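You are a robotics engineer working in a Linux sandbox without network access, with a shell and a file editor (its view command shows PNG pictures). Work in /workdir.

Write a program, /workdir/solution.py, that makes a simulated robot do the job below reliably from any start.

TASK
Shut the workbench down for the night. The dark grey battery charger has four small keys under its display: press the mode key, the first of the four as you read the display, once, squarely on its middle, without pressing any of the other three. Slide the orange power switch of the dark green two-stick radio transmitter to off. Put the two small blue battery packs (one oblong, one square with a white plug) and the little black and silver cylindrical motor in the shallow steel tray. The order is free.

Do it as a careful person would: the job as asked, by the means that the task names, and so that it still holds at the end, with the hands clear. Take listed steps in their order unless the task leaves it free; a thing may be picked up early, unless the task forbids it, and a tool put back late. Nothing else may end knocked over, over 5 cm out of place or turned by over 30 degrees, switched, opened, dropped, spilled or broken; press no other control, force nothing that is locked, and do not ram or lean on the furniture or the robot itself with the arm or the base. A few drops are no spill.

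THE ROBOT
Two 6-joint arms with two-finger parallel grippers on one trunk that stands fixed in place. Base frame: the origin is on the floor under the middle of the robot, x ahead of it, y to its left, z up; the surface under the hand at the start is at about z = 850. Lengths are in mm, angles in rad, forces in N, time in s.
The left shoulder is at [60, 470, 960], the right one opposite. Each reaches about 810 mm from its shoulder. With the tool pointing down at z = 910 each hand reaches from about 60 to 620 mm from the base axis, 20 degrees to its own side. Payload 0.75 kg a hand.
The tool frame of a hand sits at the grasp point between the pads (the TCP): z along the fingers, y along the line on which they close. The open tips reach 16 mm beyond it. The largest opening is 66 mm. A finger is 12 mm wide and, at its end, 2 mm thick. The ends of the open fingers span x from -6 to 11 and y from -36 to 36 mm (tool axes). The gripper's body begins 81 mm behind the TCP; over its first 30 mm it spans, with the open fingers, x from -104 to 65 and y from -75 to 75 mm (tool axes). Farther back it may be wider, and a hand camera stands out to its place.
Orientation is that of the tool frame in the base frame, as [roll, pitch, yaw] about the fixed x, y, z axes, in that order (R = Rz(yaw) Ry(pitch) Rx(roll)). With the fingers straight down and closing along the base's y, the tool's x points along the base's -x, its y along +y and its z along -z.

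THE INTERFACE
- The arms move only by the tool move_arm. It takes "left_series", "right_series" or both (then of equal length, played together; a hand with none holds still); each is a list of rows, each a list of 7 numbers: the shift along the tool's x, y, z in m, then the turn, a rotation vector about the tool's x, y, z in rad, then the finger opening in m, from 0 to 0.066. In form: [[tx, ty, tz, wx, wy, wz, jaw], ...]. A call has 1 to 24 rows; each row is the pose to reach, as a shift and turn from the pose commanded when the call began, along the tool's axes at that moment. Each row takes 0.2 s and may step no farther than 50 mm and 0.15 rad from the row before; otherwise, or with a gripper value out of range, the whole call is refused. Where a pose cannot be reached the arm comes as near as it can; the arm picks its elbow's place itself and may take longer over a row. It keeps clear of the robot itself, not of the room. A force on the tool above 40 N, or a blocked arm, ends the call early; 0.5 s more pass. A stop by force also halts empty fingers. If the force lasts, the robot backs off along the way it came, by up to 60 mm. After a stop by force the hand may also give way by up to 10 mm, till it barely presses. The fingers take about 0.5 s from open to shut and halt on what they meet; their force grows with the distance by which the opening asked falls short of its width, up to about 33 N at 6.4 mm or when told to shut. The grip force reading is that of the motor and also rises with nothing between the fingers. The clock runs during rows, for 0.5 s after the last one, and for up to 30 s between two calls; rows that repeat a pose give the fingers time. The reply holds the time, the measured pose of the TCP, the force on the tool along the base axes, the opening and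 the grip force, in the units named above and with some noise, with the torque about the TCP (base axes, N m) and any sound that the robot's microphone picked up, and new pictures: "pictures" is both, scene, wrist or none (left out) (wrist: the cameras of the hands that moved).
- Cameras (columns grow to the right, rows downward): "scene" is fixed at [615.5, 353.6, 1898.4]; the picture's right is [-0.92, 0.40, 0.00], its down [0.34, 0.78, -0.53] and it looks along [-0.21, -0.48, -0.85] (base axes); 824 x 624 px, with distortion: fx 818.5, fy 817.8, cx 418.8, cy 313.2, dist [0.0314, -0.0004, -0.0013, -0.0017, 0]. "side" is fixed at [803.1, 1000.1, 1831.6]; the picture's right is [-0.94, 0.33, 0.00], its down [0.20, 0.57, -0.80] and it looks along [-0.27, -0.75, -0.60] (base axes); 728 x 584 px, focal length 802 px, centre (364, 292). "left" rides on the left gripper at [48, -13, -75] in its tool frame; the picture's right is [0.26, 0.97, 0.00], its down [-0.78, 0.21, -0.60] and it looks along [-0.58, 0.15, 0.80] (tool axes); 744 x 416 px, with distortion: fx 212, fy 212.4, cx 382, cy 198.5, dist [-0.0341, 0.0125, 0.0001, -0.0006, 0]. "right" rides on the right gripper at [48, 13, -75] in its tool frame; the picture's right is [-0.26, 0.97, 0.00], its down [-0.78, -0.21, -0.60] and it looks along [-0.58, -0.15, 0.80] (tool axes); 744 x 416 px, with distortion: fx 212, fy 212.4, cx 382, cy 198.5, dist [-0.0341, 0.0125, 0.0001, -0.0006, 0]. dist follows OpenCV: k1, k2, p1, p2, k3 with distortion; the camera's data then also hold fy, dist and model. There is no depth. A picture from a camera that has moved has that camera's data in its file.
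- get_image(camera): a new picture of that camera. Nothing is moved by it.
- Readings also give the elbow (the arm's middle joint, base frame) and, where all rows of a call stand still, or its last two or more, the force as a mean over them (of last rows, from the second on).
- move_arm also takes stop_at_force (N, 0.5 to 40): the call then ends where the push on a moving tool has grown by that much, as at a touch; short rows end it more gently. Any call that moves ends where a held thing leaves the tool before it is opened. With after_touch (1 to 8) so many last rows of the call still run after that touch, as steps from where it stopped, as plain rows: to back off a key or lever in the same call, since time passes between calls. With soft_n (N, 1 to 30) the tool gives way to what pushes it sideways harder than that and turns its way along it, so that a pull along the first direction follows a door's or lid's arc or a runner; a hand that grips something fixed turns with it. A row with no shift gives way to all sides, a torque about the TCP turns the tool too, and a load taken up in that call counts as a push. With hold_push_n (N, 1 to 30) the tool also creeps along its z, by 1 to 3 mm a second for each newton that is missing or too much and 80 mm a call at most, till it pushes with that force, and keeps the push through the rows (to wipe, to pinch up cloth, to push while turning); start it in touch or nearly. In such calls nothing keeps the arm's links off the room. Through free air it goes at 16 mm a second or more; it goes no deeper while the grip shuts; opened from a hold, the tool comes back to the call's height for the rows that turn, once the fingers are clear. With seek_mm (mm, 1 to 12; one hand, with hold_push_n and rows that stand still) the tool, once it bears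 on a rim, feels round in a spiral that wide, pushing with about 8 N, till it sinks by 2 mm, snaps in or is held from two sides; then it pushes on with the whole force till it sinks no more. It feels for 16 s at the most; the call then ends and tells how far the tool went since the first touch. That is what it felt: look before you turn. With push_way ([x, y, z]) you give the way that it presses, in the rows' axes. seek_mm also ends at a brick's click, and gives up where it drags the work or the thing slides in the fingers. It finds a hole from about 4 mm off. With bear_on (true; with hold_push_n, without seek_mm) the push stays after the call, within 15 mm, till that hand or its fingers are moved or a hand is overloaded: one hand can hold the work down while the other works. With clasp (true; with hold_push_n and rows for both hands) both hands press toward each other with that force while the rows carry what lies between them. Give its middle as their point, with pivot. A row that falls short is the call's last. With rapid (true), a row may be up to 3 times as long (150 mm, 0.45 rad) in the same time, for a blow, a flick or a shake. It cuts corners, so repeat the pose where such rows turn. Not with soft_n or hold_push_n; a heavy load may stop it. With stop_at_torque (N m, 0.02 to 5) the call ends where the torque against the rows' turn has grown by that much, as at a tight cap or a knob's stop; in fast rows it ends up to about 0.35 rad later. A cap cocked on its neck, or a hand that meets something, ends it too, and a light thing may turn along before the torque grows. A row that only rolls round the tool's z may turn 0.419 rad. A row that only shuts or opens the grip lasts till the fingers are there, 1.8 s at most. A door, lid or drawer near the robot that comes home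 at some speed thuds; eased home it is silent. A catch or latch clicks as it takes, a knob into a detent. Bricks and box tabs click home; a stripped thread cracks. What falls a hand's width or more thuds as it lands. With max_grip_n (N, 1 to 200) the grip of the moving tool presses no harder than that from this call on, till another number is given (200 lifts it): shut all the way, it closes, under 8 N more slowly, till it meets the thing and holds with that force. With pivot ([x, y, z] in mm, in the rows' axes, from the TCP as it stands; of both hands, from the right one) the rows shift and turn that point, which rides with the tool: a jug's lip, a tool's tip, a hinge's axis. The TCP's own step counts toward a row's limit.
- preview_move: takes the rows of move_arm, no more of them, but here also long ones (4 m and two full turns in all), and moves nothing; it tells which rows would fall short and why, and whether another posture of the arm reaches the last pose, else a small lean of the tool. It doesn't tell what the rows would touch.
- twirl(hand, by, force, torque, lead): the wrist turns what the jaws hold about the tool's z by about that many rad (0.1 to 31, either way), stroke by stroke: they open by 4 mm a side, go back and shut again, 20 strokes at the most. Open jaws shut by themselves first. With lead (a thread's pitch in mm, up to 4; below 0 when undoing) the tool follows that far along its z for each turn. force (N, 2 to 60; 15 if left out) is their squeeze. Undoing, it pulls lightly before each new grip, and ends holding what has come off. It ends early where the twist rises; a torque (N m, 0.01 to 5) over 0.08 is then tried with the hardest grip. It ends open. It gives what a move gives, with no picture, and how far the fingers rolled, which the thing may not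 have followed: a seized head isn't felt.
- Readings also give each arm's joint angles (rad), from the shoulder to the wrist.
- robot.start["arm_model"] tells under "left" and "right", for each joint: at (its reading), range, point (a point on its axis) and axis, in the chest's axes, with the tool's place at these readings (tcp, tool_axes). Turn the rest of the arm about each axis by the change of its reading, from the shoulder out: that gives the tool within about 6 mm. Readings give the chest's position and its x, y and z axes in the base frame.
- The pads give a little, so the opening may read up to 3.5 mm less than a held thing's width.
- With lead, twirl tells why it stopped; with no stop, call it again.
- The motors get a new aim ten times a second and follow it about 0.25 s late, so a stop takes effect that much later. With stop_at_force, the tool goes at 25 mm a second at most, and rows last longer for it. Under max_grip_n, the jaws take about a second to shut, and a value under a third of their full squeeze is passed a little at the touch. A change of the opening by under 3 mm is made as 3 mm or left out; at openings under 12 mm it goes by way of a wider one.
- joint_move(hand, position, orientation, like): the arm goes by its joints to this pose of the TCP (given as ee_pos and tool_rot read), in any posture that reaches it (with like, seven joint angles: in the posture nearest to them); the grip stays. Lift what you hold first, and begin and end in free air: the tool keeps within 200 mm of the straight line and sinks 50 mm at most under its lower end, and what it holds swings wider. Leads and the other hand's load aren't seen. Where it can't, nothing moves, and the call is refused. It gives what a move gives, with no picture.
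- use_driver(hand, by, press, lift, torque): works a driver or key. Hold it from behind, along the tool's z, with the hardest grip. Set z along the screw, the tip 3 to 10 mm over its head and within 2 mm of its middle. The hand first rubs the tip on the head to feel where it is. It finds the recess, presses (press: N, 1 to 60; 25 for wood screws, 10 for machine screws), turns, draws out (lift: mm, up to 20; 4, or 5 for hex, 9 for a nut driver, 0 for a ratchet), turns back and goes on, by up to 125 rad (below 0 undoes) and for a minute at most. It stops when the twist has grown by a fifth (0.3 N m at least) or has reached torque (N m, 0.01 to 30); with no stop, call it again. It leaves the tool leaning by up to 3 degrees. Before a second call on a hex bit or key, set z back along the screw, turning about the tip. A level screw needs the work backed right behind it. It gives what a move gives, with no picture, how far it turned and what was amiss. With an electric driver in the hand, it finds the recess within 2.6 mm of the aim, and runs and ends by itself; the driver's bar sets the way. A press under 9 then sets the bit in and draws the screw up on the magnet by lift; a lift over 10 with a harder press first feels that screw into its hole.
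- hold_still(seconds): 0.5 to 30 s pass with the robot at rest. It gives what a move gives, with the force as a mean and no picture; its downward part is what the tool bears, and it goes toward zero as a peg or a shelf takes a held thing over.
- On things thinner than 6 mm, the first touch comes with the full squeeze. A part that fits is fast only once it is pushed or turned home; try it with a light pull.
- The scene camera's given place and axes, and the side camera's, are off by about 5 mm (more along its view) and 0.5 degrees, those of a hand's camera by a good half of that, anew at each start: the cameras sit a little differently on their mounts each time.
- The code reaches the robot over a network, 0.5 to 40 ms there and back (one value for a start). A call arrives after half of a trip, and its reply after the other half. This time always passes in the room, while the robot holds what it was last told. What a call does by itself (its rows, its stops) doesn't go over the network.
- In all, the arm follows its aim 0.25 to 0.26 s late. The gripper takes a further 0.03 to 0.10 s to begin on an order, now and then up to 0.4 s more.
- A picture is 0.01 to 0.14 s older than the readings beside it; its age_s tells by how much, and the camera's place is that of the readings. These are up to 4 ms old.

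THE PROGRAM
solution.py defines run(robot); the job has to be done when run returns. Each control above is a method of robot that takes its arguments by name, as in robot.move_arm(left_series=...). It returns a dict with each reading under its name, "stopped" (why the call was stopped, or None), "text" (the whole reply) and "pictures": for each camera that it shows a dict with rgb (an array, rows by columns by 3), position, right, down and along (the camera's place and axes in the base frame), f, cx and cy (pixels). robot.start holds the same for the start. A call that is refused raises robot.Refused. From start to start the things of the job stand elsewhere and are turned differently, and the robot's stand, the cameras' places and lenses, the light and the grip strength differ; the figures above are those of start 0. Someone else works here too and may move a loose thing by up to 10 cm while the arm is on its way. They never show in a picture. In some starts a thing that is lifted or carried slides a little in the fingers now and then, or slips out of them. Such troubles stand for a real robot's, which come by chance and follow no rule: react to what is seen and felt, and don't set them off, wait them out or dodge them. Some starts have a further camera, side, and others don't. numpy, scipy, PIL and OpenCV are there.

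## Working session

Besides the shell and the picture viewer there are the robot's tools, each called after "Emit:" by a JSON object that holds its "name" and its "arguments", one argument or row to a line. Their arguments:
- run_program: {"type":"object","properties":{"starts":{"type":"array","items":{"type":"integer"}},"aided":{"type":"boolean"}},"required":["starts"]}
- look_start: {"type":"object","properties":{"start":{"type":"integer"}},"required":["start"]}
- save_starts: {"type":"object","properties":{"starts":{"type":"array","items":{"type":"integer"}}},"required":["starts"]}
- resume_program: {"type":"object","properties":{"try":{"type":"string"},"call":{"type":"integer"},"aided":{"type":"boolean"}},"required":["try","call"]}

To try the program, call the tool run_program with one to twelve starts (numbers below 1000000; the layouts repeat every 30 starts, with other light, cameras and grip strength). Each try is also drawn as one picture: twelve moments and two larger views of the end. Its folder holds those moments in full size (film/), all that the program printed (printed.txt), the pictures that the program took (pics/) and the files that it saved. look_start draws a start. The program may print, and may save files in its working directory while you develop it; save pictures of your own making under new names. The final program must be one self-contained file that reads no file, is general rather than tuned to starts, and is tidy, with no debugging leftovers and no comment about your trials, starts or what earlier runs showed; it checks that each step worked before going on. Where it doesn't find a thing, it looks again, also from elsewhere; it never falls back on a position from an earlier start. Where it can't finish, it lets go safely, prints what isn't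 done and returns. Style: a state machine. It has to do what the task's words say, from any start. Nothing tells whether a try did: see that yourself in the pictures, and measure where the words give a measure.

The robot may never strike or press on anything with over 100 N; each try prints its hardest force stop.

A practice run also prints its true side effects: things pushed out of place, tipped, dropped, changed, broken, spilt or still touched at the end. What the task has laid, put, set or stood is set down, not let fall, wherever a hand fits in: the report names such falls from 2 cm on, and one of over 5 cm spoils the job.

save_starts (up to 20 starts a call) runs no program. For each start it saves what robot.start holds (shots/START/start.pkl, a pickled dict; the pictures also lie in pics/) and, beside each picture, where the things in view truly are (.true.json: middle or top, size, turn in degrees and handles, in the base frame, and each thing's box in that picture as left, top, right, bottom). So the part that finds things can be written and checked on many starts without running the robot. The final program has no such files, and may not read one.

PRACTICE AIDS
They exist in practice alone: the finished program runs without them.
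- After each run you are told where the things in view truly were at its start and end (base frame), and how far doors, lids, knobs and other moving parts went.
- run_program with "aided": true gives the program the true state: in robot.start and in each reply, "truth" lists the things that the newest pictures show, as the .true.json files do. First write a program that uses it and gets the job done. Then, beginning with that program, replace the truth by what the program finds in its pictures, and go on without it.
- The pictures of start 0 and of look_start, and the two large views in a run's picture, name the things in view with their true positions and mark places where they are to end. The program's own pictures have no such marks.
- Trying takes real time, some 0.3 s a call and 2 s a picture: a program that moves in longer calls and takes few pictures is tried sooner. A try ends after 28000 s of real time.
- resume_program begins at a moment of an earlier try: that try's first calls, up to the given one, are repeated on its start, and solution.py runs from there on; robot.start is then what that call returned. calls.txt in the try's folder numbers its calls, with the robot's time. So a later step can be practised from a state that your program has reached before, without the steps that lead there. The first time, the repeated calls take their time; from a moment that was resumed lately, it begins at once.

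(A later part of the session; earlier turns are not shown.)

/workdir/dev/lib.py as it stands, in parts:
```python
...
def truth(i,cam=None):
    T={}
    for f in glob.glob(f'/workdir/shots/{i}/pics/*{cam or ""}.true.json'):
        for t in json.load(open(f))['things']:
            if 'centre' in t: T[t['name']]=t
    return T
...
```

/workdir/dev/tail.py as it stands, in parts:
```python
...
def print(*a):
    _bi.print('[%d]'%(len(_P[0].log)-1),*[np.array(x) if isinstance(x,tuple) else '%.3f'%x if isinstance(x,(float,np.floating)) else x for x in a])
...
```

```bash
cd /workdir/dev; cat p1_geom.py p2_cam.py
```

```text
"""Shuts the workbench down: packs and motor into the tray, transmitter off, charger mode key pressed.

Lengths are in mm and angles in rad, in the base frame. The arms are soft and their readings are some degrees
off, so the program first calibrates them on the bench top's mottling and then works from the hand cameras.
"""
from dataclasses import dataclass
from functools import lru_cache

import cv2
import numpy as np
from scipy import ndimage
from scipy.optimize import least_squares, lsq_linear
from scipy.spatial.transform import Rotation

BENCH_Z = 850.0
UP = np.array([0.0, 0.0, 1.0])
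OPEN = 66.0
TIP = 16.0
deg = np.radians


class Trouble(Exception):
    """A step did not work out."""


# ---------------------------------------------------------------------------------------------- geometry

def turn(axis, angle):
    """Rotation matrices about x, y or z (axis 0, 1, 2), for any array of angles."""
    angle = np.asarray(angle, float)
    a, b = (axis + 1) % 3, (axis + 2) % 3
    R = np.zeros(angle.shape + (3, 3))
    R[..., axis, axis] = 1
    R[..., a, a] = R[..., b, b] = np.cos(angle)
    R[..., b, a], R[..., a, b] = np.sin(angle), -np.sin(angle)
    return R


def flipped(R):
    return np.swapaxes(R, -1, -2)


def unit(v):
    return v / np.linalg.norm(v, axis=-1, keepdims=True)


def wrap(angle, period=2 * np.pi):
    return (angle + period / 2) % period - period / 2


def short_of(wanted, have):
    return np.maximum(0, wanted - have)


def angle_between(ways, way):
    """In degrees."""
    return np.degrees(np.arccos(np.clip(unit(ways) @ unit(way), -1, 1)))


def away_from(places, others, distance):
    """Which places are farther than a distance from all the others, as seen from above."""
    return np.all([np.ones(places.shape[:-1]), *(np.linalg.norm((places - other)[..., :2], axis=-1) > distance
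                                                 for other in others)], axis=0)


def squared_up(axes):
    """The rotation matrix whose columns are nearest to the three given axes."""
    u, _, vt = np.linalg.svd(np.array(axes, float).T)
    return u @ vt


def combinations(*values):
    return [v.ravel() for v in np.meshgrid(*values, indexing="ij")]


def tool_frame(heading, lean, roll):
    """Tool axes that lean from straight down toward a heading, and are then rolled about the fingers."""
    return turn(2, heading) @ turn(1, np.pi - np.asarray(lean)) @ turn(2, roll)


def block(middle, size):
    """The corners of a box."""
    return np.array(middle, float) + np.stack(combinations(*[[-s / 2, s / 2] for s in size]), 1)


def box_surface(middle, size, pitch):
    grid = np.stack(combinations(*[np.linspace(-s / 2, s / 2, int(s / pitch) + 2) for s in size]), 1)
    return grid[np.isclose(np.abs(grid), np.array(size) / 2).any(1)] + middle


class Chain:
    """Kinematics of one arm: waist, shoulder, elbow and a roll-pitch-roll wrist, zero when stretched along x."""

    def __init__(self, model, chest):
        used = [0, 1, 3, 4, 5, 6]
        points = np.array(model["point"])[used] + chest
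        tcp = np.array(model["tcp"]) + chest
        self.shoulder = points[1]
        self.upper, self.fore, self.hand = np.linalg.norm(np.diff([*points[[1, 2, 4]], tcp], axis=0), axis=1)
        angles = self.inverse(squared_up(model["tool_axes"]), tcp)
        sense = np.sign((self.joint_axes(angles)[0] * np.array(model["axis"])[used]).sum(1))
        ends = angles + sense * (np.array(model["range"])[used].T - np.array(model["at"])[used])
        self.low, self.high = ends.min(0), ends.max(0)

    def links(self, q):
        """Elbow, wrist, tool axes and TCP."""
        upper = turn(2, q[..., 0]) @ turn(1, q[..., 1])
        fore = upper @ turn(1, q[..., 2])
        R = fore @ turn(0, q[..., 3]) @ turn(1, q[..., 4]) @ turn(0, q[..., 5]) @ turn(1, np.pi / 2)
        elbow = self.shoulder + self.upper * upper[..., 0]
        wrist = elbow + self.fore * fore[..., 0]
        return elbow, wrist, R, wrist + self.hand * R[..., 2]

    def forward(self, q):
        return self.links(q)[2:]

    def inverse(self, R, tcp):
        """Joint angles with the elbow up; NaN where the pose is out of reach."""
        d = tcp - self.hand * R[..., 2] - self.shoulder
        cosine = ((d ** 2).sum(-1) - self.upper ** 2 - self.fore ** 2) / (2 * self.upper * self.fore)
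        bend = np.arccos(np.where(np.abs(cosine) <= 1, cosine, np.nan))
        waist = np.arctan2(d[..., 1], d[..., 0])
        pitch = (-np.arctan2(d[..., 2], np.hypot(d[..., 0], d[..., 1]))
                 - np.arctan2(self.fore * np.sin(bend), self.upper + self.fore * np.cos(bend)))
        M = flipped(turn(2, waist) @ turn(1, pitch + bend)) @ R @ turn(1, -np.pi / 2)
        return np.stack([waist, pitch, bend, np.arctan2(M[..., 1, 0], -M[..., 2, 0]),
                         np.arccos(np.clip(M[..., 0, 0], -1, 1)), np.arctan2(M[..., 0, 1], M[..., 0, 2])], -1)

    def joint_axes(self, q):
        """Each joint's axis, and a point on it."""
        elbow, wrist, R, _ = self.links(q)
        side = turn(2, q[0])[:, 1]
        across = (turn(2, q[0]) @ turn(1, q[1] + q[2]) @ turn(0, q[3]))[:, 1]
        axes = np.array([UP, side, side, unit(wrist - elbow), across, R[:, 2]])
        return axes, np.array([self.shoulder, self.shoulder, elbow, wrist, wrist, wrist])

    def levers(self, q, point):
        """How a point that rides on the hand moves with each joint (6 x 3)."""
        axes, origins = self.joint_axes(q)
        return np.cross(axes, point - origins)


# ---------------------------------------------------------------------------------------------- the hand

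# Height along the tool's z, least and greatest x, and thickness of a finger.
FINGER_SECTIONS = np.array([(16, -2.5, 8.5, 1.5), (0, -8, 12, 8), (-25, -18, 18, 17), (-40, -27, 29, 27),
                            (-55, -27, 29, 27), (-74, -19, 19, 27)], float)
# Middle and size of the boxes that hold the gripper's body.
BODY_BOXES = [((0, 0, -90), (38, 150, 18)), ((0, 0, -97), (66, 110, 4)), ((-3, 0, -117), (52, 48, 40)),
              ((-78, 0, -120), (52, 44, 42)), ((-42, 0, -127), (30, 22, 20)), ((0, 0, -176), (40, 52, 80)),
              ((54, 0, -82), (20, 46, 20))]
BODY = np.vstack([box_surface(*box, pitch=20) for box in BODY_BOXES])
PAD = np.array([3, 0, TIP])


def finger_points(opening, side, z=np.linspace(-74, TIP, 13)):
    """Points on one finger's outline in tool axes."""
    back, front, thick = (np.interp(-z, -FINGER_SECTIONS[:, 0], FINGER_SECTIONS[:, k]) for k in (1, 2, 3))
    return np.vstack([np.c_[back + a * (front - back), side * (opening / 2 + b * thick), z]
                      for a in (0, 0.5, 1) for b in (0, 1)])


def hand_points(opening, lowest=TIP):
    """Points on the whole hand, down to a given height along the fingers."""
    return np.vstack([BODY, *(finger_points(opening, side, np.linspace(-74, lowest, 7)) for side in (1, -1))])


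def tip_points(opening):
    return np.vstack([finger_points(opening, side, np.linspace(-20, TIP, 7)) for side in (1, -1)])


# ---------------------------------------------------------------------------------------------- pictures

def grown(mask, radius):
    kernel = cv2.getStructuringElement(cv2.MORPH_ELLIPSE, (2 * abs(radius) + 1,) * 2)
    return (cv2.dilate if radius > 0 else cv2.erode)(mask.astype(np.uint8), kernel) > 0


def blur(image, sigma):
    return cv2.GaussianBlur(np.asarray(image, np.float32), (0, 0), sigma)


def sample(image, pixels):
    """Image values at a two-dimensional array of pixel places; zero outside the image."""
    return cv2.remap(np.asarray(image, np.float32), pixels.astype(np.float32), None, cv2.INTER_LINEAR)


class View:
    """A hand camera's picture with its colour classes, placed by the arm's present calibration."""

    def __init__(self, arm, picture):
        self.arm, self.angles = arm, arm.read
        self.rgb = np.asarray(picture["rgb"])
        self.focal = np.array([picture["f"], picture.get("fy", picture["f"])])
        self.middle = np.array([picture["cx"], picture["cy"]])
        self.distortion = np.array(picture.get("dist", np.zeros(5)), float)
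        self.place()
        self.clear = ~grown(self.own_hand(arm.opening), 3)
        red, green, warm, cool = self.colours()
        self.bench = (warm > 0.27) & (warm < 1.15) & (np.abs(cool + 0.02) < 0.16) & (red > 3.4)
        self.mat = (warm < -0.25) & (cool > 0) & (cool < -0.55 * warm) & (green > 4.1)

    def colours(self):
        """The logarithms of red and green, and by how much those of red and of blue exceed that of green."""
        red, green, blue = np.log(blur(self.rgb, 0.7) + 4).transpose(2, 0, 1)
        return red, green, red - green, blue - green

    @lru_cache(maxsize=16)
    def cues(self):
        """Pictures that are about 0.5 where a certain kind of surface shows, and less elsewhere."""
        red, green, warm, cool = self.colours()
        bright = np.maximum(red, green)
        around = np.log(cv2.medianBlur(self.rgb, 15) + np.float32(4))
        on_grey = grown((np.ptp(around, axis=2) < 0.22) & (around[..., 1] < 4.95), -1)
        tint = (warm - around[..., 0] + around[..., 1]) * on_grey
        colour = blur(self.rgb[..., 0], 0.7) - blur(self.rgb[..., 1], 0.7)
        usual = np.subtract(*cv2.medianBlur(self.rgb, 61).astype(np.float32).transpose(2, 0, 1)[:2])
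        faded = np.clip(1.3 - 1.5 * np.abs(colour) / np.maximum(np.abs(usual), 35), 0, 1)
        cues = {"ground": (self.bench | self.mat) - 0.5,
                "blue": ((cool > 0.3) & (cool > -0.9 * warm)) - 0.5,
                "steel": ((np.abs(cool) < 0.3) & (np.abs(warm) < 0.27)) - 0.5,
                "metal": faded * (np.abs(cool) < 0.3) * np.where(bright < 5.1, 1, 0.5) - 0.5,
                "red": np.clip(2 * warm, 0, 1) - 0.5,
                "orange": ((warm > 0.45) & (cool < -0.2) & (red > 4.6)) - 0.5,
                "pale": np.clip(np.minimum(red, green) - 4.55, -0.5, 0.5),
                "grey": on_grey - 0.5,
                "print": np.clip(bright - around[..., :2].max(2), -0.1, 0.6) * on_grey,
                "red print": np.clip(4 * tint, -0.3, 0.6),
                "green print": np.clip(-4 * tint, -0.3, 0.6)}
        return {name: cue.astype(np.float16) for name, cue in cues.items()}

    def place(self):
        self.axes, self.position = self.arm.camera_pose(self.angles, self.arm.error)

    def own_hand(self, opening):
        R, tcp = self.arm.chain.forward(self.angles + self.arm.error[:6])
        mask = np.zeros(self.rgb.shape[:2], np.uint8)
        for side in (1, -1):
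            local = (finger_points(opening, side) @ R.T + tcp - self.position) @ self.axes
            outline = self.to_pixels(local[local[:, 2] > 5]).clip(-3000, 3000)
            cv2.fillConvexPoly(mask, cv2.convexHull(outline.astype(np.int32)), 1)
        return mask

    def to_pixels(self, local):
        x, y = local[..., 0] / local[..., 2], local[..., 1] / local[..., 2]
        k1, k2, p1, p2, k3 = self.distortion
        r2 = x * x + y * y
        gain = 1 + r2 * (k1 + r2 * (k2 + r2 * k3))
        return np.stack([x * gain + 2 * p1 * x * y + p2 * (r2 + 2 * x * x),
                         y * gain + 2 * p2 * x * y + p1 * (r2 + 2 * y * y)], -1) * self.focal + self.middle

    def project(self, points):
        """Pixel places of points; those far outside the field of view fall off the picture."""
        local = (points - self.position) @ self.axes
        outside = np.hypot(local[..., 0], local[..., 1]) > 2.4 * local[..., 2]
        local[outside] = UP
        pixels = self.to_pixels(local)
        pixels[outside] = -50
        return pixels

    def sharpness(self, points):
        """How large level patches at these places show, compared with one right under the camera at 200 mm."""
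        way = self.position - points
        return np.maximum(way[..., 2], 0) / np.linalg.norm(way, axis=-1) ** 3 * 200 ** 2

    def sees(self, points):
        """Which of a list of points are in the picture and not behind the fingers."""
        return sample(self.clear, self.project(np.atleast_2d(points))[None])[0] > 0.99


# ---------------------------------------------------------------------------------------------- calibration

class Calibration:
    """Finds each arm's joint offsets and camera seat, so that all its views of the bench's mottling agree."""

    SPREAD = np.r_[deg([1.2, 0.4, 0.4, 3, 3, 3, 0.3, 0.3, 0.3]), 2.5, 2.5, 2.5]
    CELL, PATCH = 1.5, 14
    PLANE = np.stack([*np.meshgrid(np.arange(200, 640, CELL), np.arange(-680, 680, CELL))], -1)
    PLANE = np.concatenate([PLANE, np.full_like(PLANE[..., :1], BENCH_Z)], -1)

    def __init__(self, arms):
        self.arms, self.views, self.textures, self.pairs = arms, [], [], []

    def add(self, view, search):
        """Takes in a new view; tells how many patches tie it to the earlier ones."""
        self.views.append(view)
        self.textures.append(self.texture(view))
        ties = self.tie(len(self.views) - 1, search)
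        if ties:
            self.solve()
            self.textures[-1] = self.texture(view)
            if search > 10:
                self.textures = [self.texture(v) for v in self.views]
        return ties

    def polish(self):
        """Matches all views afresh, now that they nearly agree; tells the mean mismatch in rad."""
        self.textures = [self.texture(v) for v in self.views]
        self.pairs = []
        for index in range(len(self.views)):
            self.tie(index, 6)
        return self.solve() if self.pairs else np.inf

    def texture(self, view):
        """The mottling as seen from above, evened out in contrast, and where it is known."""
        height = view.position[2] - BENCH_Z
        pixels = view.project(self.PLANE)
        known = sample(grown(view.bench & view.clear, -3), pixels) > 0.99
        known &= np.linalg.norm(self.PLANE - view.position, axis=-1) < 2.6 * height
        linear = view.rgb.astype(np.float32) ** 2.2
        pigment = np.log(np.maximum(linear[..., 0] - linear[..., 1], 50))
        flat = sample(blur(pigment, max(0.8, 130 / height)), pixels)

        def mean(image, sigma):
            return blur(image * known, sigma) / np.maximum(blur(known, sigma), 1e-3)

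        detail = (mean(flat, 1) - mean(flat, 4)) * known
        return detail / (np.sqrt(mean(detail ** 2, 6)) + 2e-3), known

    def tie(self, index, search):
        known = self.textures[index][1]
        overlap = [(known & other[1]).sum() for other in self.textures[:index]]
        ties = 0
        for other in np.argsort(overlap)[::-1][:4]:
            found = self.match(self.textures[index], self.textures[other], search)
            if len(found):
                found = found[np.linspace(0, len(found) - 1, min(len(found), 30)).astype(int)]
                rays = [unit((self.PLANE[0, 0] + np.c_[cells * self.CELL, np.zeros(len(cells))] - view.position)
                             @ view.axes) for cells, view in ((found[:, :2], self.views[index]),
                                                              (found[:, 2:], self.views[other]))]
                self.pairs.append((np.tile([index, other], (len(found), 1)), np.stack(rays, 1)))
                ties += len(found)
        return ties

    def match(self, first, second, search):
        """Cells of the first texture and the places where they show in the second."""
        half, size = self.PATCH, 2 * self.PATCH + 1
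        share = [cv2.blur(known.astype(np.float32), (size, size)) for _, known in (first, second)]
        spots = np.argwhere(((share[0] > 0.8) & (share[1] > 0.6))[half:-half:12, half:-half:12]) * 12 + half
        padded, found = np.pad(second[0], search), []
        for r, c in spots[::len(spots) // 150 + 1]:
            score = cv2.matchTemplate(padded[r - half:r + half + 1 + 2 * search, c - half:c + half + 1 + 2 * search],
                                      first[0][r - half:r + half + 1, c - half:c + half + 1], cv2.TM_CCORR) / size ** 2
            _, best, _, (i, j) = cv2.minMaxLoc(score)
            if best > 0.35 and 0 < min(i, j) and max(i, j) < 2 * search:
                di, dj = (0.5 * (a - b) / min(a - 2 * best + b, -1e-6)
                          for a, b in (score[j, [i - 1, i + 1]], score[[j - 1, j + 1], i]))
                found.append((c, r, c + i + di - search, r + j + dj - search))
        found = np.array(found).reshape(-1, 4)
        if len(found) >= 10:
            _, agree = cv2.findHomography(found[:, :2], found[:, 2:], cv2.RANSAC, 1.0)
            if agree is not None and agree.sum() >= max(10, 0.25 * len(found)):
                return found[agree.ravel() > 0]
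        return found[:0]

    def solve(self):
        which, rays = (np.concatenate(part) for part in zip(*self.pairs))
        angles = np.array([view.angles for view in self.views])
        owned = [np.array([view.arm is arm for view in self.views]) for arm in self.arms]

        def mismatch(scaled):
            axes, position = np.zeros((len(angles), 3, 3)), np.zeros((len(angles), 3))
            for arm, own, error in zip(self.arms, owned, scaled.reshape(len(self.arms), -1) * self.SPREAD):
                axes[own], position[own] = arm.camera_pose(angles[own], error)
            way, origin = np.einsum("nkij,nkj->nki", axes[which], rays), position[which]
            reach = (BENCH_Z - origin[..., 2]) / np.minimum(way[..., 2], -0.05)
            hit = origin + way * reach[..., None]
            return (hit[:, 0, :2] - hit[:, 1, :2]) / reach.mean(1, keepdims=True)

        def residual(scaled):
            miss = mismatch(scaled).ravel() / 0.003
            return np.r_[miss / (1 + miss ** 2) ** 0.25, scaled]

        fit = least_squares(residual, np.ravel([arm.error / self.SPREAD for arm in self.arms]),
                            method="lm", ftol=1e-4, diff_step=None)
        for arm, error in zip(self.arms, fit.x.reshape(len(self.arms), -1) * self.SPREAD):
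            arm.error = error
        for view in self.views:
            view.place()
        return np.median(np.linalg.norm(mismatch(fit.x), axis=1))


# ---------------------------------------------------------------------------------------------- free space

class Room:
    """What stands on the bench: the space through which no view has seen the bare bench or the mat."""

    CELL, CEILING = 5.0, BENCH_Z + 215
    CORNER = np.array([232.5, -647.5, BENCH_Z + 7.5])
    SHAPE = (128, 240, 42)

    def __init__(self):
        self.cells = (np.indices(self.SHAPE).transpose(1, 2, 3, 0) * self.CELL + self.CORNER).astype(np.float32)
        self.free = np.zeros(self.SHAPE, bool)
        self.hidden = np.zeros(self.SHAPE, np.uint8)
        self.solid = self.field = None
        self.things, self.fixtures = {}, {}

    def carve(self, view):
        ground = grown(grown(view.bench | view.mat, -2), 1)
        left = ~self.free
        u, v = np.rint(view.project(self.cells[left])).astype(int).T
        inside = (u >= 0) & (u < ground.shape[1]) & (v >= 0) & (v < ground.shape[0])
        u, v = u * inside, v * inside
        seen = inside & view.clear[v, u]
        self.free[left] = seen & ground[v, u]
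        self.hidden[left] += seen

    def note(self, name, fit, boxes):
        """Puts a recognised thing's own boxes in the place of its rough hull."""
        self.things[name] = fit, np.array(boxes, float)
        low, high = (extreme(np.vstack([block(*box) for box in boxes]), axis=0) for extreme in (np.min, np.max))
        top = high[2] + (high - low)[:2].min()
        own = fit.to_own(self.cells)
        self.free |= ((own > low - 12) & (own < np.r_[high[:2], top] + 12)).all(-1)

    def fill(self, name, points):
        """Puts a large thing's own surface in the place of its hull, which spreads the more the higher it reaches."""
        filled = np.zeros(self.SHAPE, bool)
        filled[tuple(np.rint((points - self.CORNER) / self.CELL).astype(int).clip(0, np.array(self.SHAPE) - 1).T)] = 1
        aside = ndimage.distance_transform_edt(~filled.any(2))[..., None] * self.CELL
        shadow = aside < 8 + 1.5 * short_of(self.cells[0, 0, :, 2], BENCH_Z + 35)
        self.fixtures[name] = ndimage.binary_fill_holes(filled), shadow

    def update(self):
        hull = ~self.free & (self.hidden >= 3) & ~np.any([shadow for _, shadow in self.fixtures.values()], axis=0)
        parts, _ = ndimage.label(hull, np.ones((3, 3, 3)))
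        real = np.union1d(parts[..., 0], np.flatnonzero(np.bincount(parts.ravel()) > 400))
        self.solid = np.any([np.isin(parts, real[real > 0]), *(filled for filled, _ in self.fixtures.values())], axis=0)
        depth = np.where(self.solid, 0.5 - ndimage.distance_transform_cdt(self.solid),
                         ndimage.distance_transform_edt(~self.solid) - 0.5)
        self.field = depth.astype(np.float32) * self.CELL

    def distance(self, points, ignore=None):
        """How far points are from the nearest thing; before the first look, from the height the hands start at."""
        if self.field is None:
            return points[..., 2] - self.CEILING
        flat = points.reshape(-1, 3)
        index = (flat - self.CORNER) / self.CELL
        inside = np.clip(index, 0, np.array(self.SHAPE) - 1)
        gap = ndimage.map_coordinates(self.field, inside.T, order=1)
        beyond = np.linalg.norm(index - inside, axis=-1) * self.CELL
        gap = np.where(beyond > 0, np.hypot(np.maximum(gap, 0), beyond), gap)
        low = np.flatnonzero(flat[:, 2] < BENCH_Z + 110)
        for name, (fit, boxes) in self.things.items():
            if name != ignore:
                near = low[np.abs(flat[low, :2] - fit.position[:2]).max(1, initial=0) < boxes[:, 1].max() / 2 + 70]
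                out = np.abs(fit.to_own(flat[near])[:, None] - boxes[:, 0]) - boxes[:, 1] / 2
                signed = np.linalg.norm(np.maximum(out, 0), axis=-1) + np.minimum(out.max(-1), 0)
                gap[near] = np.minimum(gap[near], signed.min(1))
        return gap.reshape(points.shape[:-1])
```

```bash
cd /workdir/dev; cat xb1.py; cat ed.py; cat rp.py; cat ev.py; ls /workdir /workdir/runs 2>/dev/null | head -80
```

```text
def run(robot):
    arm,panel,R=setup(robot); corner=press_corner(R,panel); mid=key_middle(panel); sweep=arm.chain.levers(arm.q,mid)[1]; L=np.linalg.norm(sweep); d=sweep/L
    H=lambda:(mid-arm.point(corner))@d
    def swing(mm,per): n=max(1,int(np.ceil(abs(mm)/per))); arm.send(arm.sent+np.linspace(0,mm/L,n+1)[1:,None]*[0,1,0,0,0,0])
    rng=np.random.default_rng(1); res={}
    for rep in range(7):
        for per in (30,6,2.5,1.2):
            h=H(); arm.clicks=0; n=0
            for st in (h+8,6,6):
                if not arm.clicks: swing(st,per); n+=1
            c=arm.clicks; hp=H(); arm.clicks=0
            swing((arm.read[1]-arm.sent[1]-0.06)*L,40)
            while H()<9: swing(-6,40)
            res.setdefault(per,[]).append('%d/%d(%.0f,%.1f,%d)'%(c,arm.clicks,h,hp,n)); arm.clicks=0
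            top=H(); swing(25,40); goal=rng.uniform(6,9.5)
            while H()>min(top-1,goal): swing(2.5,40)
    for k,v in res.items(): print(k,*v)
    print(np.round((arm.point(corner)-mid+H()*d),1))
def sub(f,a,b,n=1):
    s=open(f).read(); assert s.count(a)>=1,(f,a); open(f,'w').write(s.replace(a,b) if n==0 else s.replace(a,b,n))
def between(f,a,b,new):
    s=open(f).read(); i=s.index(a); j=s.index(b,i) if b else len(s); open(f,'w').write(s[:i]+new+s[j:])
import sys,pickle,glob,os,time,lib
for f in sorted(glob.glob('/workdir/dev/p[0-9]_*.py')): exec(compile(open(f).read(),f,'exec'))
np.set_printoptions(precision=1,suppress=True,linewidth=190)
from lib import show,grid
def rebuild(run,polish_at=14,cache=True):
    """arms, room, views (with .call) from a run's log"""
    log,ST=pickle.load(open(f'/workdir/runs/{run}/log.pkl','rb'))
    class Rb: start=log[0][2]
    room=Room(); arms={s:Arm(Rb,s,room) for s in ('right','left')}; V=[]
    if 'err' in ST:
        for a,e in zip(arms.values(),ST['err']): a.error=e
    for i,(n,kw,r) in enumerate(log[1:],1):
        for s,a in arms.items():
            if s+'_ee_pos' in r: a.take(r)
            if 'errs' in ST: a.error=ST['errs'].get(max(i+1,20),ST['err'])[s=='left']
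            if s in (r.get('pictures') or {}): v=View(a,r['pictures'][s]); v.call=i; v.opening=a.opening; V.append(v)
    st=int(run.split('start')[1]); TT=lib.truth(st%30)
    if 'truth' in log[0][2]: TT.update({t['name']:t for t in log[0][2]['truth'] if 'centre' in t})
    return arms,room,V,TT,log,ST
def crop(v,P,r=30,n=240,gamma=1):
    u=v.project(np.array([P],float))[0]; k=r*212/((P-v.position)@v.axes[:,2])
    M=np.array([[n/2/k,0,n/2-u[0]*n/2/k],[0,n/2/k,n/2-u[1]*n/2/k]]); im=cv2.warpAffine(v.rgb,M,(n,n),flags=cv2.INTER_CUBIC)
    return (255*(im/255.)**gamma).astype('u1'),M
def hmap(room,k=2):
    h=np.where(room.solid.any(2),(room.solid*np.arange(1,43)).max(2),0)[::-1,::-1]
    im=cv2.applyColorMap((h*6).astype('u1'),cv2.COLORMAP_TURBO)[:,:,::-1].copy(); im[h==0]=0
    return cv2.resize(im,None,fx=k,fy=k,interpolation=cv2.INTER_NEAREST)

def at(V,i): return [v for v in V if v.call==i][0]
def fits_at(ST,i): return {n:Fit(*f) for n,f in [e for e in ST['ev'] if e[0]<=i][-1][3]['fits'].items()}
Fit.__repr__=lambda f:'%s %.0f %.2f'%(f.position,np.degrees(f.yaw),f.score)
import sys,pickle,numpy as np,cv2
from lib import show,grid
np.set_printoptions(precision=1,suppress=True,linewidth=190)
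run=sys.argv[1]; log,ST=pickle.load(open(f'/workdir/runs/{run}/log.pkl','rb'))
if len(sys.argv)==2:
    print(' '.join('%d:%s'%(e[0],e[1]) for e in ST['ev']))
    print('pics',[i for i,(n,k,r) in enumerate(log) if r.get('pictures')])
else:
    ims=[]
    for i in map(int,sys.argv[2:]):
        for s,p in log[i][2]['pictures'].items():
            im=np.array(p['rgb']).copy(); cv2.putText(im,str(i),(5,25),0,0.9,(255,255,0),2); ims.append(cv2.resize(im,None,fx=.7,fy=.7,interpolation=cv2.INTER_AREA))
    show(grid(ims,3))
/workdir:
dev
pics
runs
shots
solution.py
start0

/workdir/runs:
003_start0
004_start0
005_start13
005_start3
005_start4
005_start8
006_start0
006_start19
006_start2
006_start9
007_start0
008_start0
009_start19
009_start2
009_start21
009_start25
010_start18
010_start19
010_start21
011_start18
011_start2
011_start21
012_start18
012_start2
012_start21
013_start2
014_start2
015_start18
015_start2
015_start21
016_start18
```

```bash
cd /workdir/dev; cat lib.py | head -60; ls ../shots | tr '\n' ' '; python - <<'E'
import lib
T=lib.truth(25)
for k,v in T.items(): print(k,{a:b for a,b in v.items() if a in('centre','top','size','turn','yaw','turn_deg')})
E
cat o4.py
```

```text
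import numpy as np, cv2, pickle, json, glob
from scipy.spatial.transform import Rotation as Rot
from scipy.optimize import least_squares
class Cam:
    def __init__(s,p,dR=None,dt=None):
        s.rgb=p.get('rgb')
        s.c=np.array(p['position'],float)
        R=np.array([p['right'],p['down'],p['along']],float).T
        u,_,vt=np.linalg.svd(R); s.R=u@vt
        s.f=np.array([p['f'],p.get('fy',p['f'])]); s.pp=np.array([p['cx'],p['cy']],float)
        s.d=np.array(p.get('dist',np.zeros(5)),float)
        s.K=np.array([[s.f[0],0,s.pp[0]],[0,s.f[1],s.pp[1]],[0,0,1]])
    def moved(s,w,t=(0,0,0)):
        import copy
        o=copy.copy(s); o.R=Rot.from_rotvec(w).as_matrix()@s.R; o.c=s.c+np.array(t); return o
    def proj(s,X):
        X=np.asarray(X,float); q=(X-s.c)@s.R
        x=q[...,0]/q[...,2]; y=q[...,1]/q[...,2]; r2=x*x+y*y
        k1,k2,p1,p2,k3=s.d; g=1+r2*(k1+r2*(k2+r2*k3))
        return np.stack([x*g+2*p1*x*y+p2*(r2+2*x*x),y*g+p1*(r2+2*y*y)+2*p2*x*y],-1)*s.f+s.pp
    def ray(s,uv):
        uv=np.asarray(uv,float); n=cv2.undistortPointsIter(uv.reshape(-1,1,2),s.K,s.d,None,None,(3,30,1e-8)).reshape(-1,2)
        d=np.c_[n,np.ones(len(n))]@s.R.T; d/=np.linalg.norm(d,axis=1,keepdims=True)
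        return d.reshape(uv.shape[:-1]+(3,))
    def onz(s,uv,z):
        d=s.ray(uv); return s.c+d*((z-s.c[2])/d[...,2])[...,None]
def load(i): return pickle.load(open(f'/workdir/shots/{i}/start.pkl','rb'))
def truth(i,cam=None):
    T={}
    for f in glob.glob(f'/workdir/shots/{i}/pics/*{cam or ""}.true.json'):
        for t in json.load(open(f))['things']:
            if 'centre' in t: T[t['name']]=t
    return T
def ortho(cam,x0,x1,y0,y1,res,z=850,img=None):
    xs=np.arange(x1,x0,-res); ys=np.arange(y1,y0,-res)
    X,Y=np.meshgrid(xs,ys,indexing='ij'); P=np.stack([X,Y,np.full_like(X,z,dtype=float)],-1)
    uv=cam.proj(P); q=(P-cam.c)@cam.R
    bad=(q[...,2]<10)|(np.hypot(q[...,0],q[...,1])>2.3*q[...,2]); uv[bad]=-10
    return cv2.remap(cam.rgb if img is None else img,uv[...,0].astype('f4'),uv[...,1].astype('f4'),cv2.INTER_CUBIC)
def show(im,name='z'): cv2.imwrite(f'/workdir/dev/out/{name}.png',im[:,:,::-1] if im.ndim==3 else im)
def grid(ims,cols):
    H=max(a.shape[0] for a in ims);W=max(a.shape[1] for a in ims)
    ims=[np.pad(a if a.ndim==3 else np.dstack([a]*3),((0,H-a.shape[0]),(0,W-a.shape[1]),(0,0))) for a in ims]
    while len(ims)%cols: ims.append(ims[0]*0)
    return np.vstack([np.hstack(ims[i:i+cols]) for i in range(0,len(ims),cols)])
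def rotv(w): return Rot.from_rotvec(w).as_matrix()
J6=[0,1,3,4,5,6]
class Kin:
    def __init__(s,start,h):
        m=start['arm_model'][h]; s.q0=np.array(m['at'])[J6]; s.rng=np.array(m['range'])[J6]
        s.pt=np.array(m['point'])[J6]+[0,0,960]; ax=np.array(m['axis'])[J6]; s.ax=ax/np.linalg.norm(ax,axis=1,keepdims=True)
        s.T0=np.eye(4); u,_,vt=np.linalg.svd(np.array(m['tool_axes']).T); s.T0[:3,:3]=u@vt; s.T0[:3,3]=np.array(m['tcp'])+[0,0,960]
    def fk(s,q,full=False):
        T=np.eye(4); ax=[];pt=[];Ts=[]
        for a,p,d in zip(s.ax,s.pt,q-s.q0):
            ax.append(T[:3,:3]@a); pt.append(T[:3,:3]@p+T[:3,3])
            E=np.eye(4); E[:3,:3]=cv2.Rodrigues(a*d)[0]; E[:3,3]=p-E[:3,:3]@p; T=T@E; Ts.append(T)
        T=T@s.T0
        if full: return T,np.array(ax),np.array(pt)
        return T
0 1 10 11 12 13 14 15 16 17 18 19 2 20 21 22 23 24 25 26 27 28 29 3 30 31 32 33 34 35 36 37 38 39 4 5 6 7 8 9 charger mode key {'centre': [759.0, -212.0, 883.0]}
radio power switch {'centre': [406.0, 287.0, 892.0]}
flat battery pack {'centre': [264.0, 76.0, 856.0], 'size': [30.0, 31.0, 13.0], 'yaw': 46.0}
small battery pack {'centre': [300.0, 200.0, 855.0], 'size': [38.0, 23.0, 10.0], 'yaw': -150.0}
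brushless motor {'centre': [518.0, -55.0, 858.0], 'size': [16.0, 21.0, 15.0], 'yaw': 137.0}
charger minus key {'centre': [761.0, -230.0, 883.0]}
charger plus key {'centre': [764.0, -248.0, 883.0]}
charger start key {'centre': [766.0, -265.0, 883.0]}
steering stick {'centre': [434.0, 241.0, 913.0]}
throttle stick {'centre': [434.0, 333.0, 913.0]}
radio transmitter {'centre': [434.0, 287.0, 869.0], 'size': [176.0, 191.0, 38.0], 'yaw': -90.0}
steel parts tray {'centre': [420.0, 57.0, 860.0], 'size': [130.0, 85.0, 20.0], 'yaw': -90.0}
charge lead socket {'centre': [594.0, -484.0, 857.0], 'size': [6.0, 10.0, 20.0], 'yaw': 49.0}
front left wheel {'centre': [581.0, -382.0, 938.0]}
bald tyre {'centre': [550.0, -900.0, 861.0]}
from rp import *
import model
from scipy.spatial import cKDTree
ims=[]
for run in sys.argv[1:]:
    arms,room,V,TT,log,ST=rebuild(run); S=V[:14]; K=np.array(TT['charger mode key']['centre']); A=arms['right']
    f0=f=CAR.pick(S,np.array([700, -50]), (170, 520))
    for v in S: room.carve(v)
    for n,x in fits_at(ST,20).items(): room.note(n,x,{"tray": TRAY, "transmitter": TRANSMITTER, **ITEMS}[n].boxes)
    room.fill('car',f.to_base(CAR_SURFACE)); off=f.position-K-[-104,-119,69]; panel=Fit(K+off-[0,0,0.5],deg(8),1); room.fill('charger',panel.to_base(CHARGER_SURFACE)); room.update()
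    if abs(off).max()>20: print(run,f0,f); continue
    t=time.time(); R=plan_press(A,panel); c=0; tree=cKDTree(np.vstack(model.CAR)+K+off); n=key_normal(panel); g=[]
    for stage in ((0,0),(0,9),*KEY_SIGHTS):
        tcp=press_place(R,panel,*stage); q=A.posture(R,tcp); el,w,_,_=A.chain.links(q); H=hand_points(0,-40)@R.T+tcp; F=np.linspace(el,w,30)
        g.append('%.0f/%.0f(%.0f)'%(tree.query(H)[0].min(),tree.query(F)[0].min()-26,A.clearance(q,hand_points(0,-40))))
    print(run,f0,'|',off[:2],'%.1f %.2f'%(np.degrees(f.yaw),f.score),'cost %.0f off %.0f los %.0f'%(c,angle_between(R[:,2],-n),angle_between(R@(PAD-A.seat),-n)),*g,'%.1fs'%(time.time()-t))
    ims.append(hmap(room,2))
show(grid(ims,3))
```

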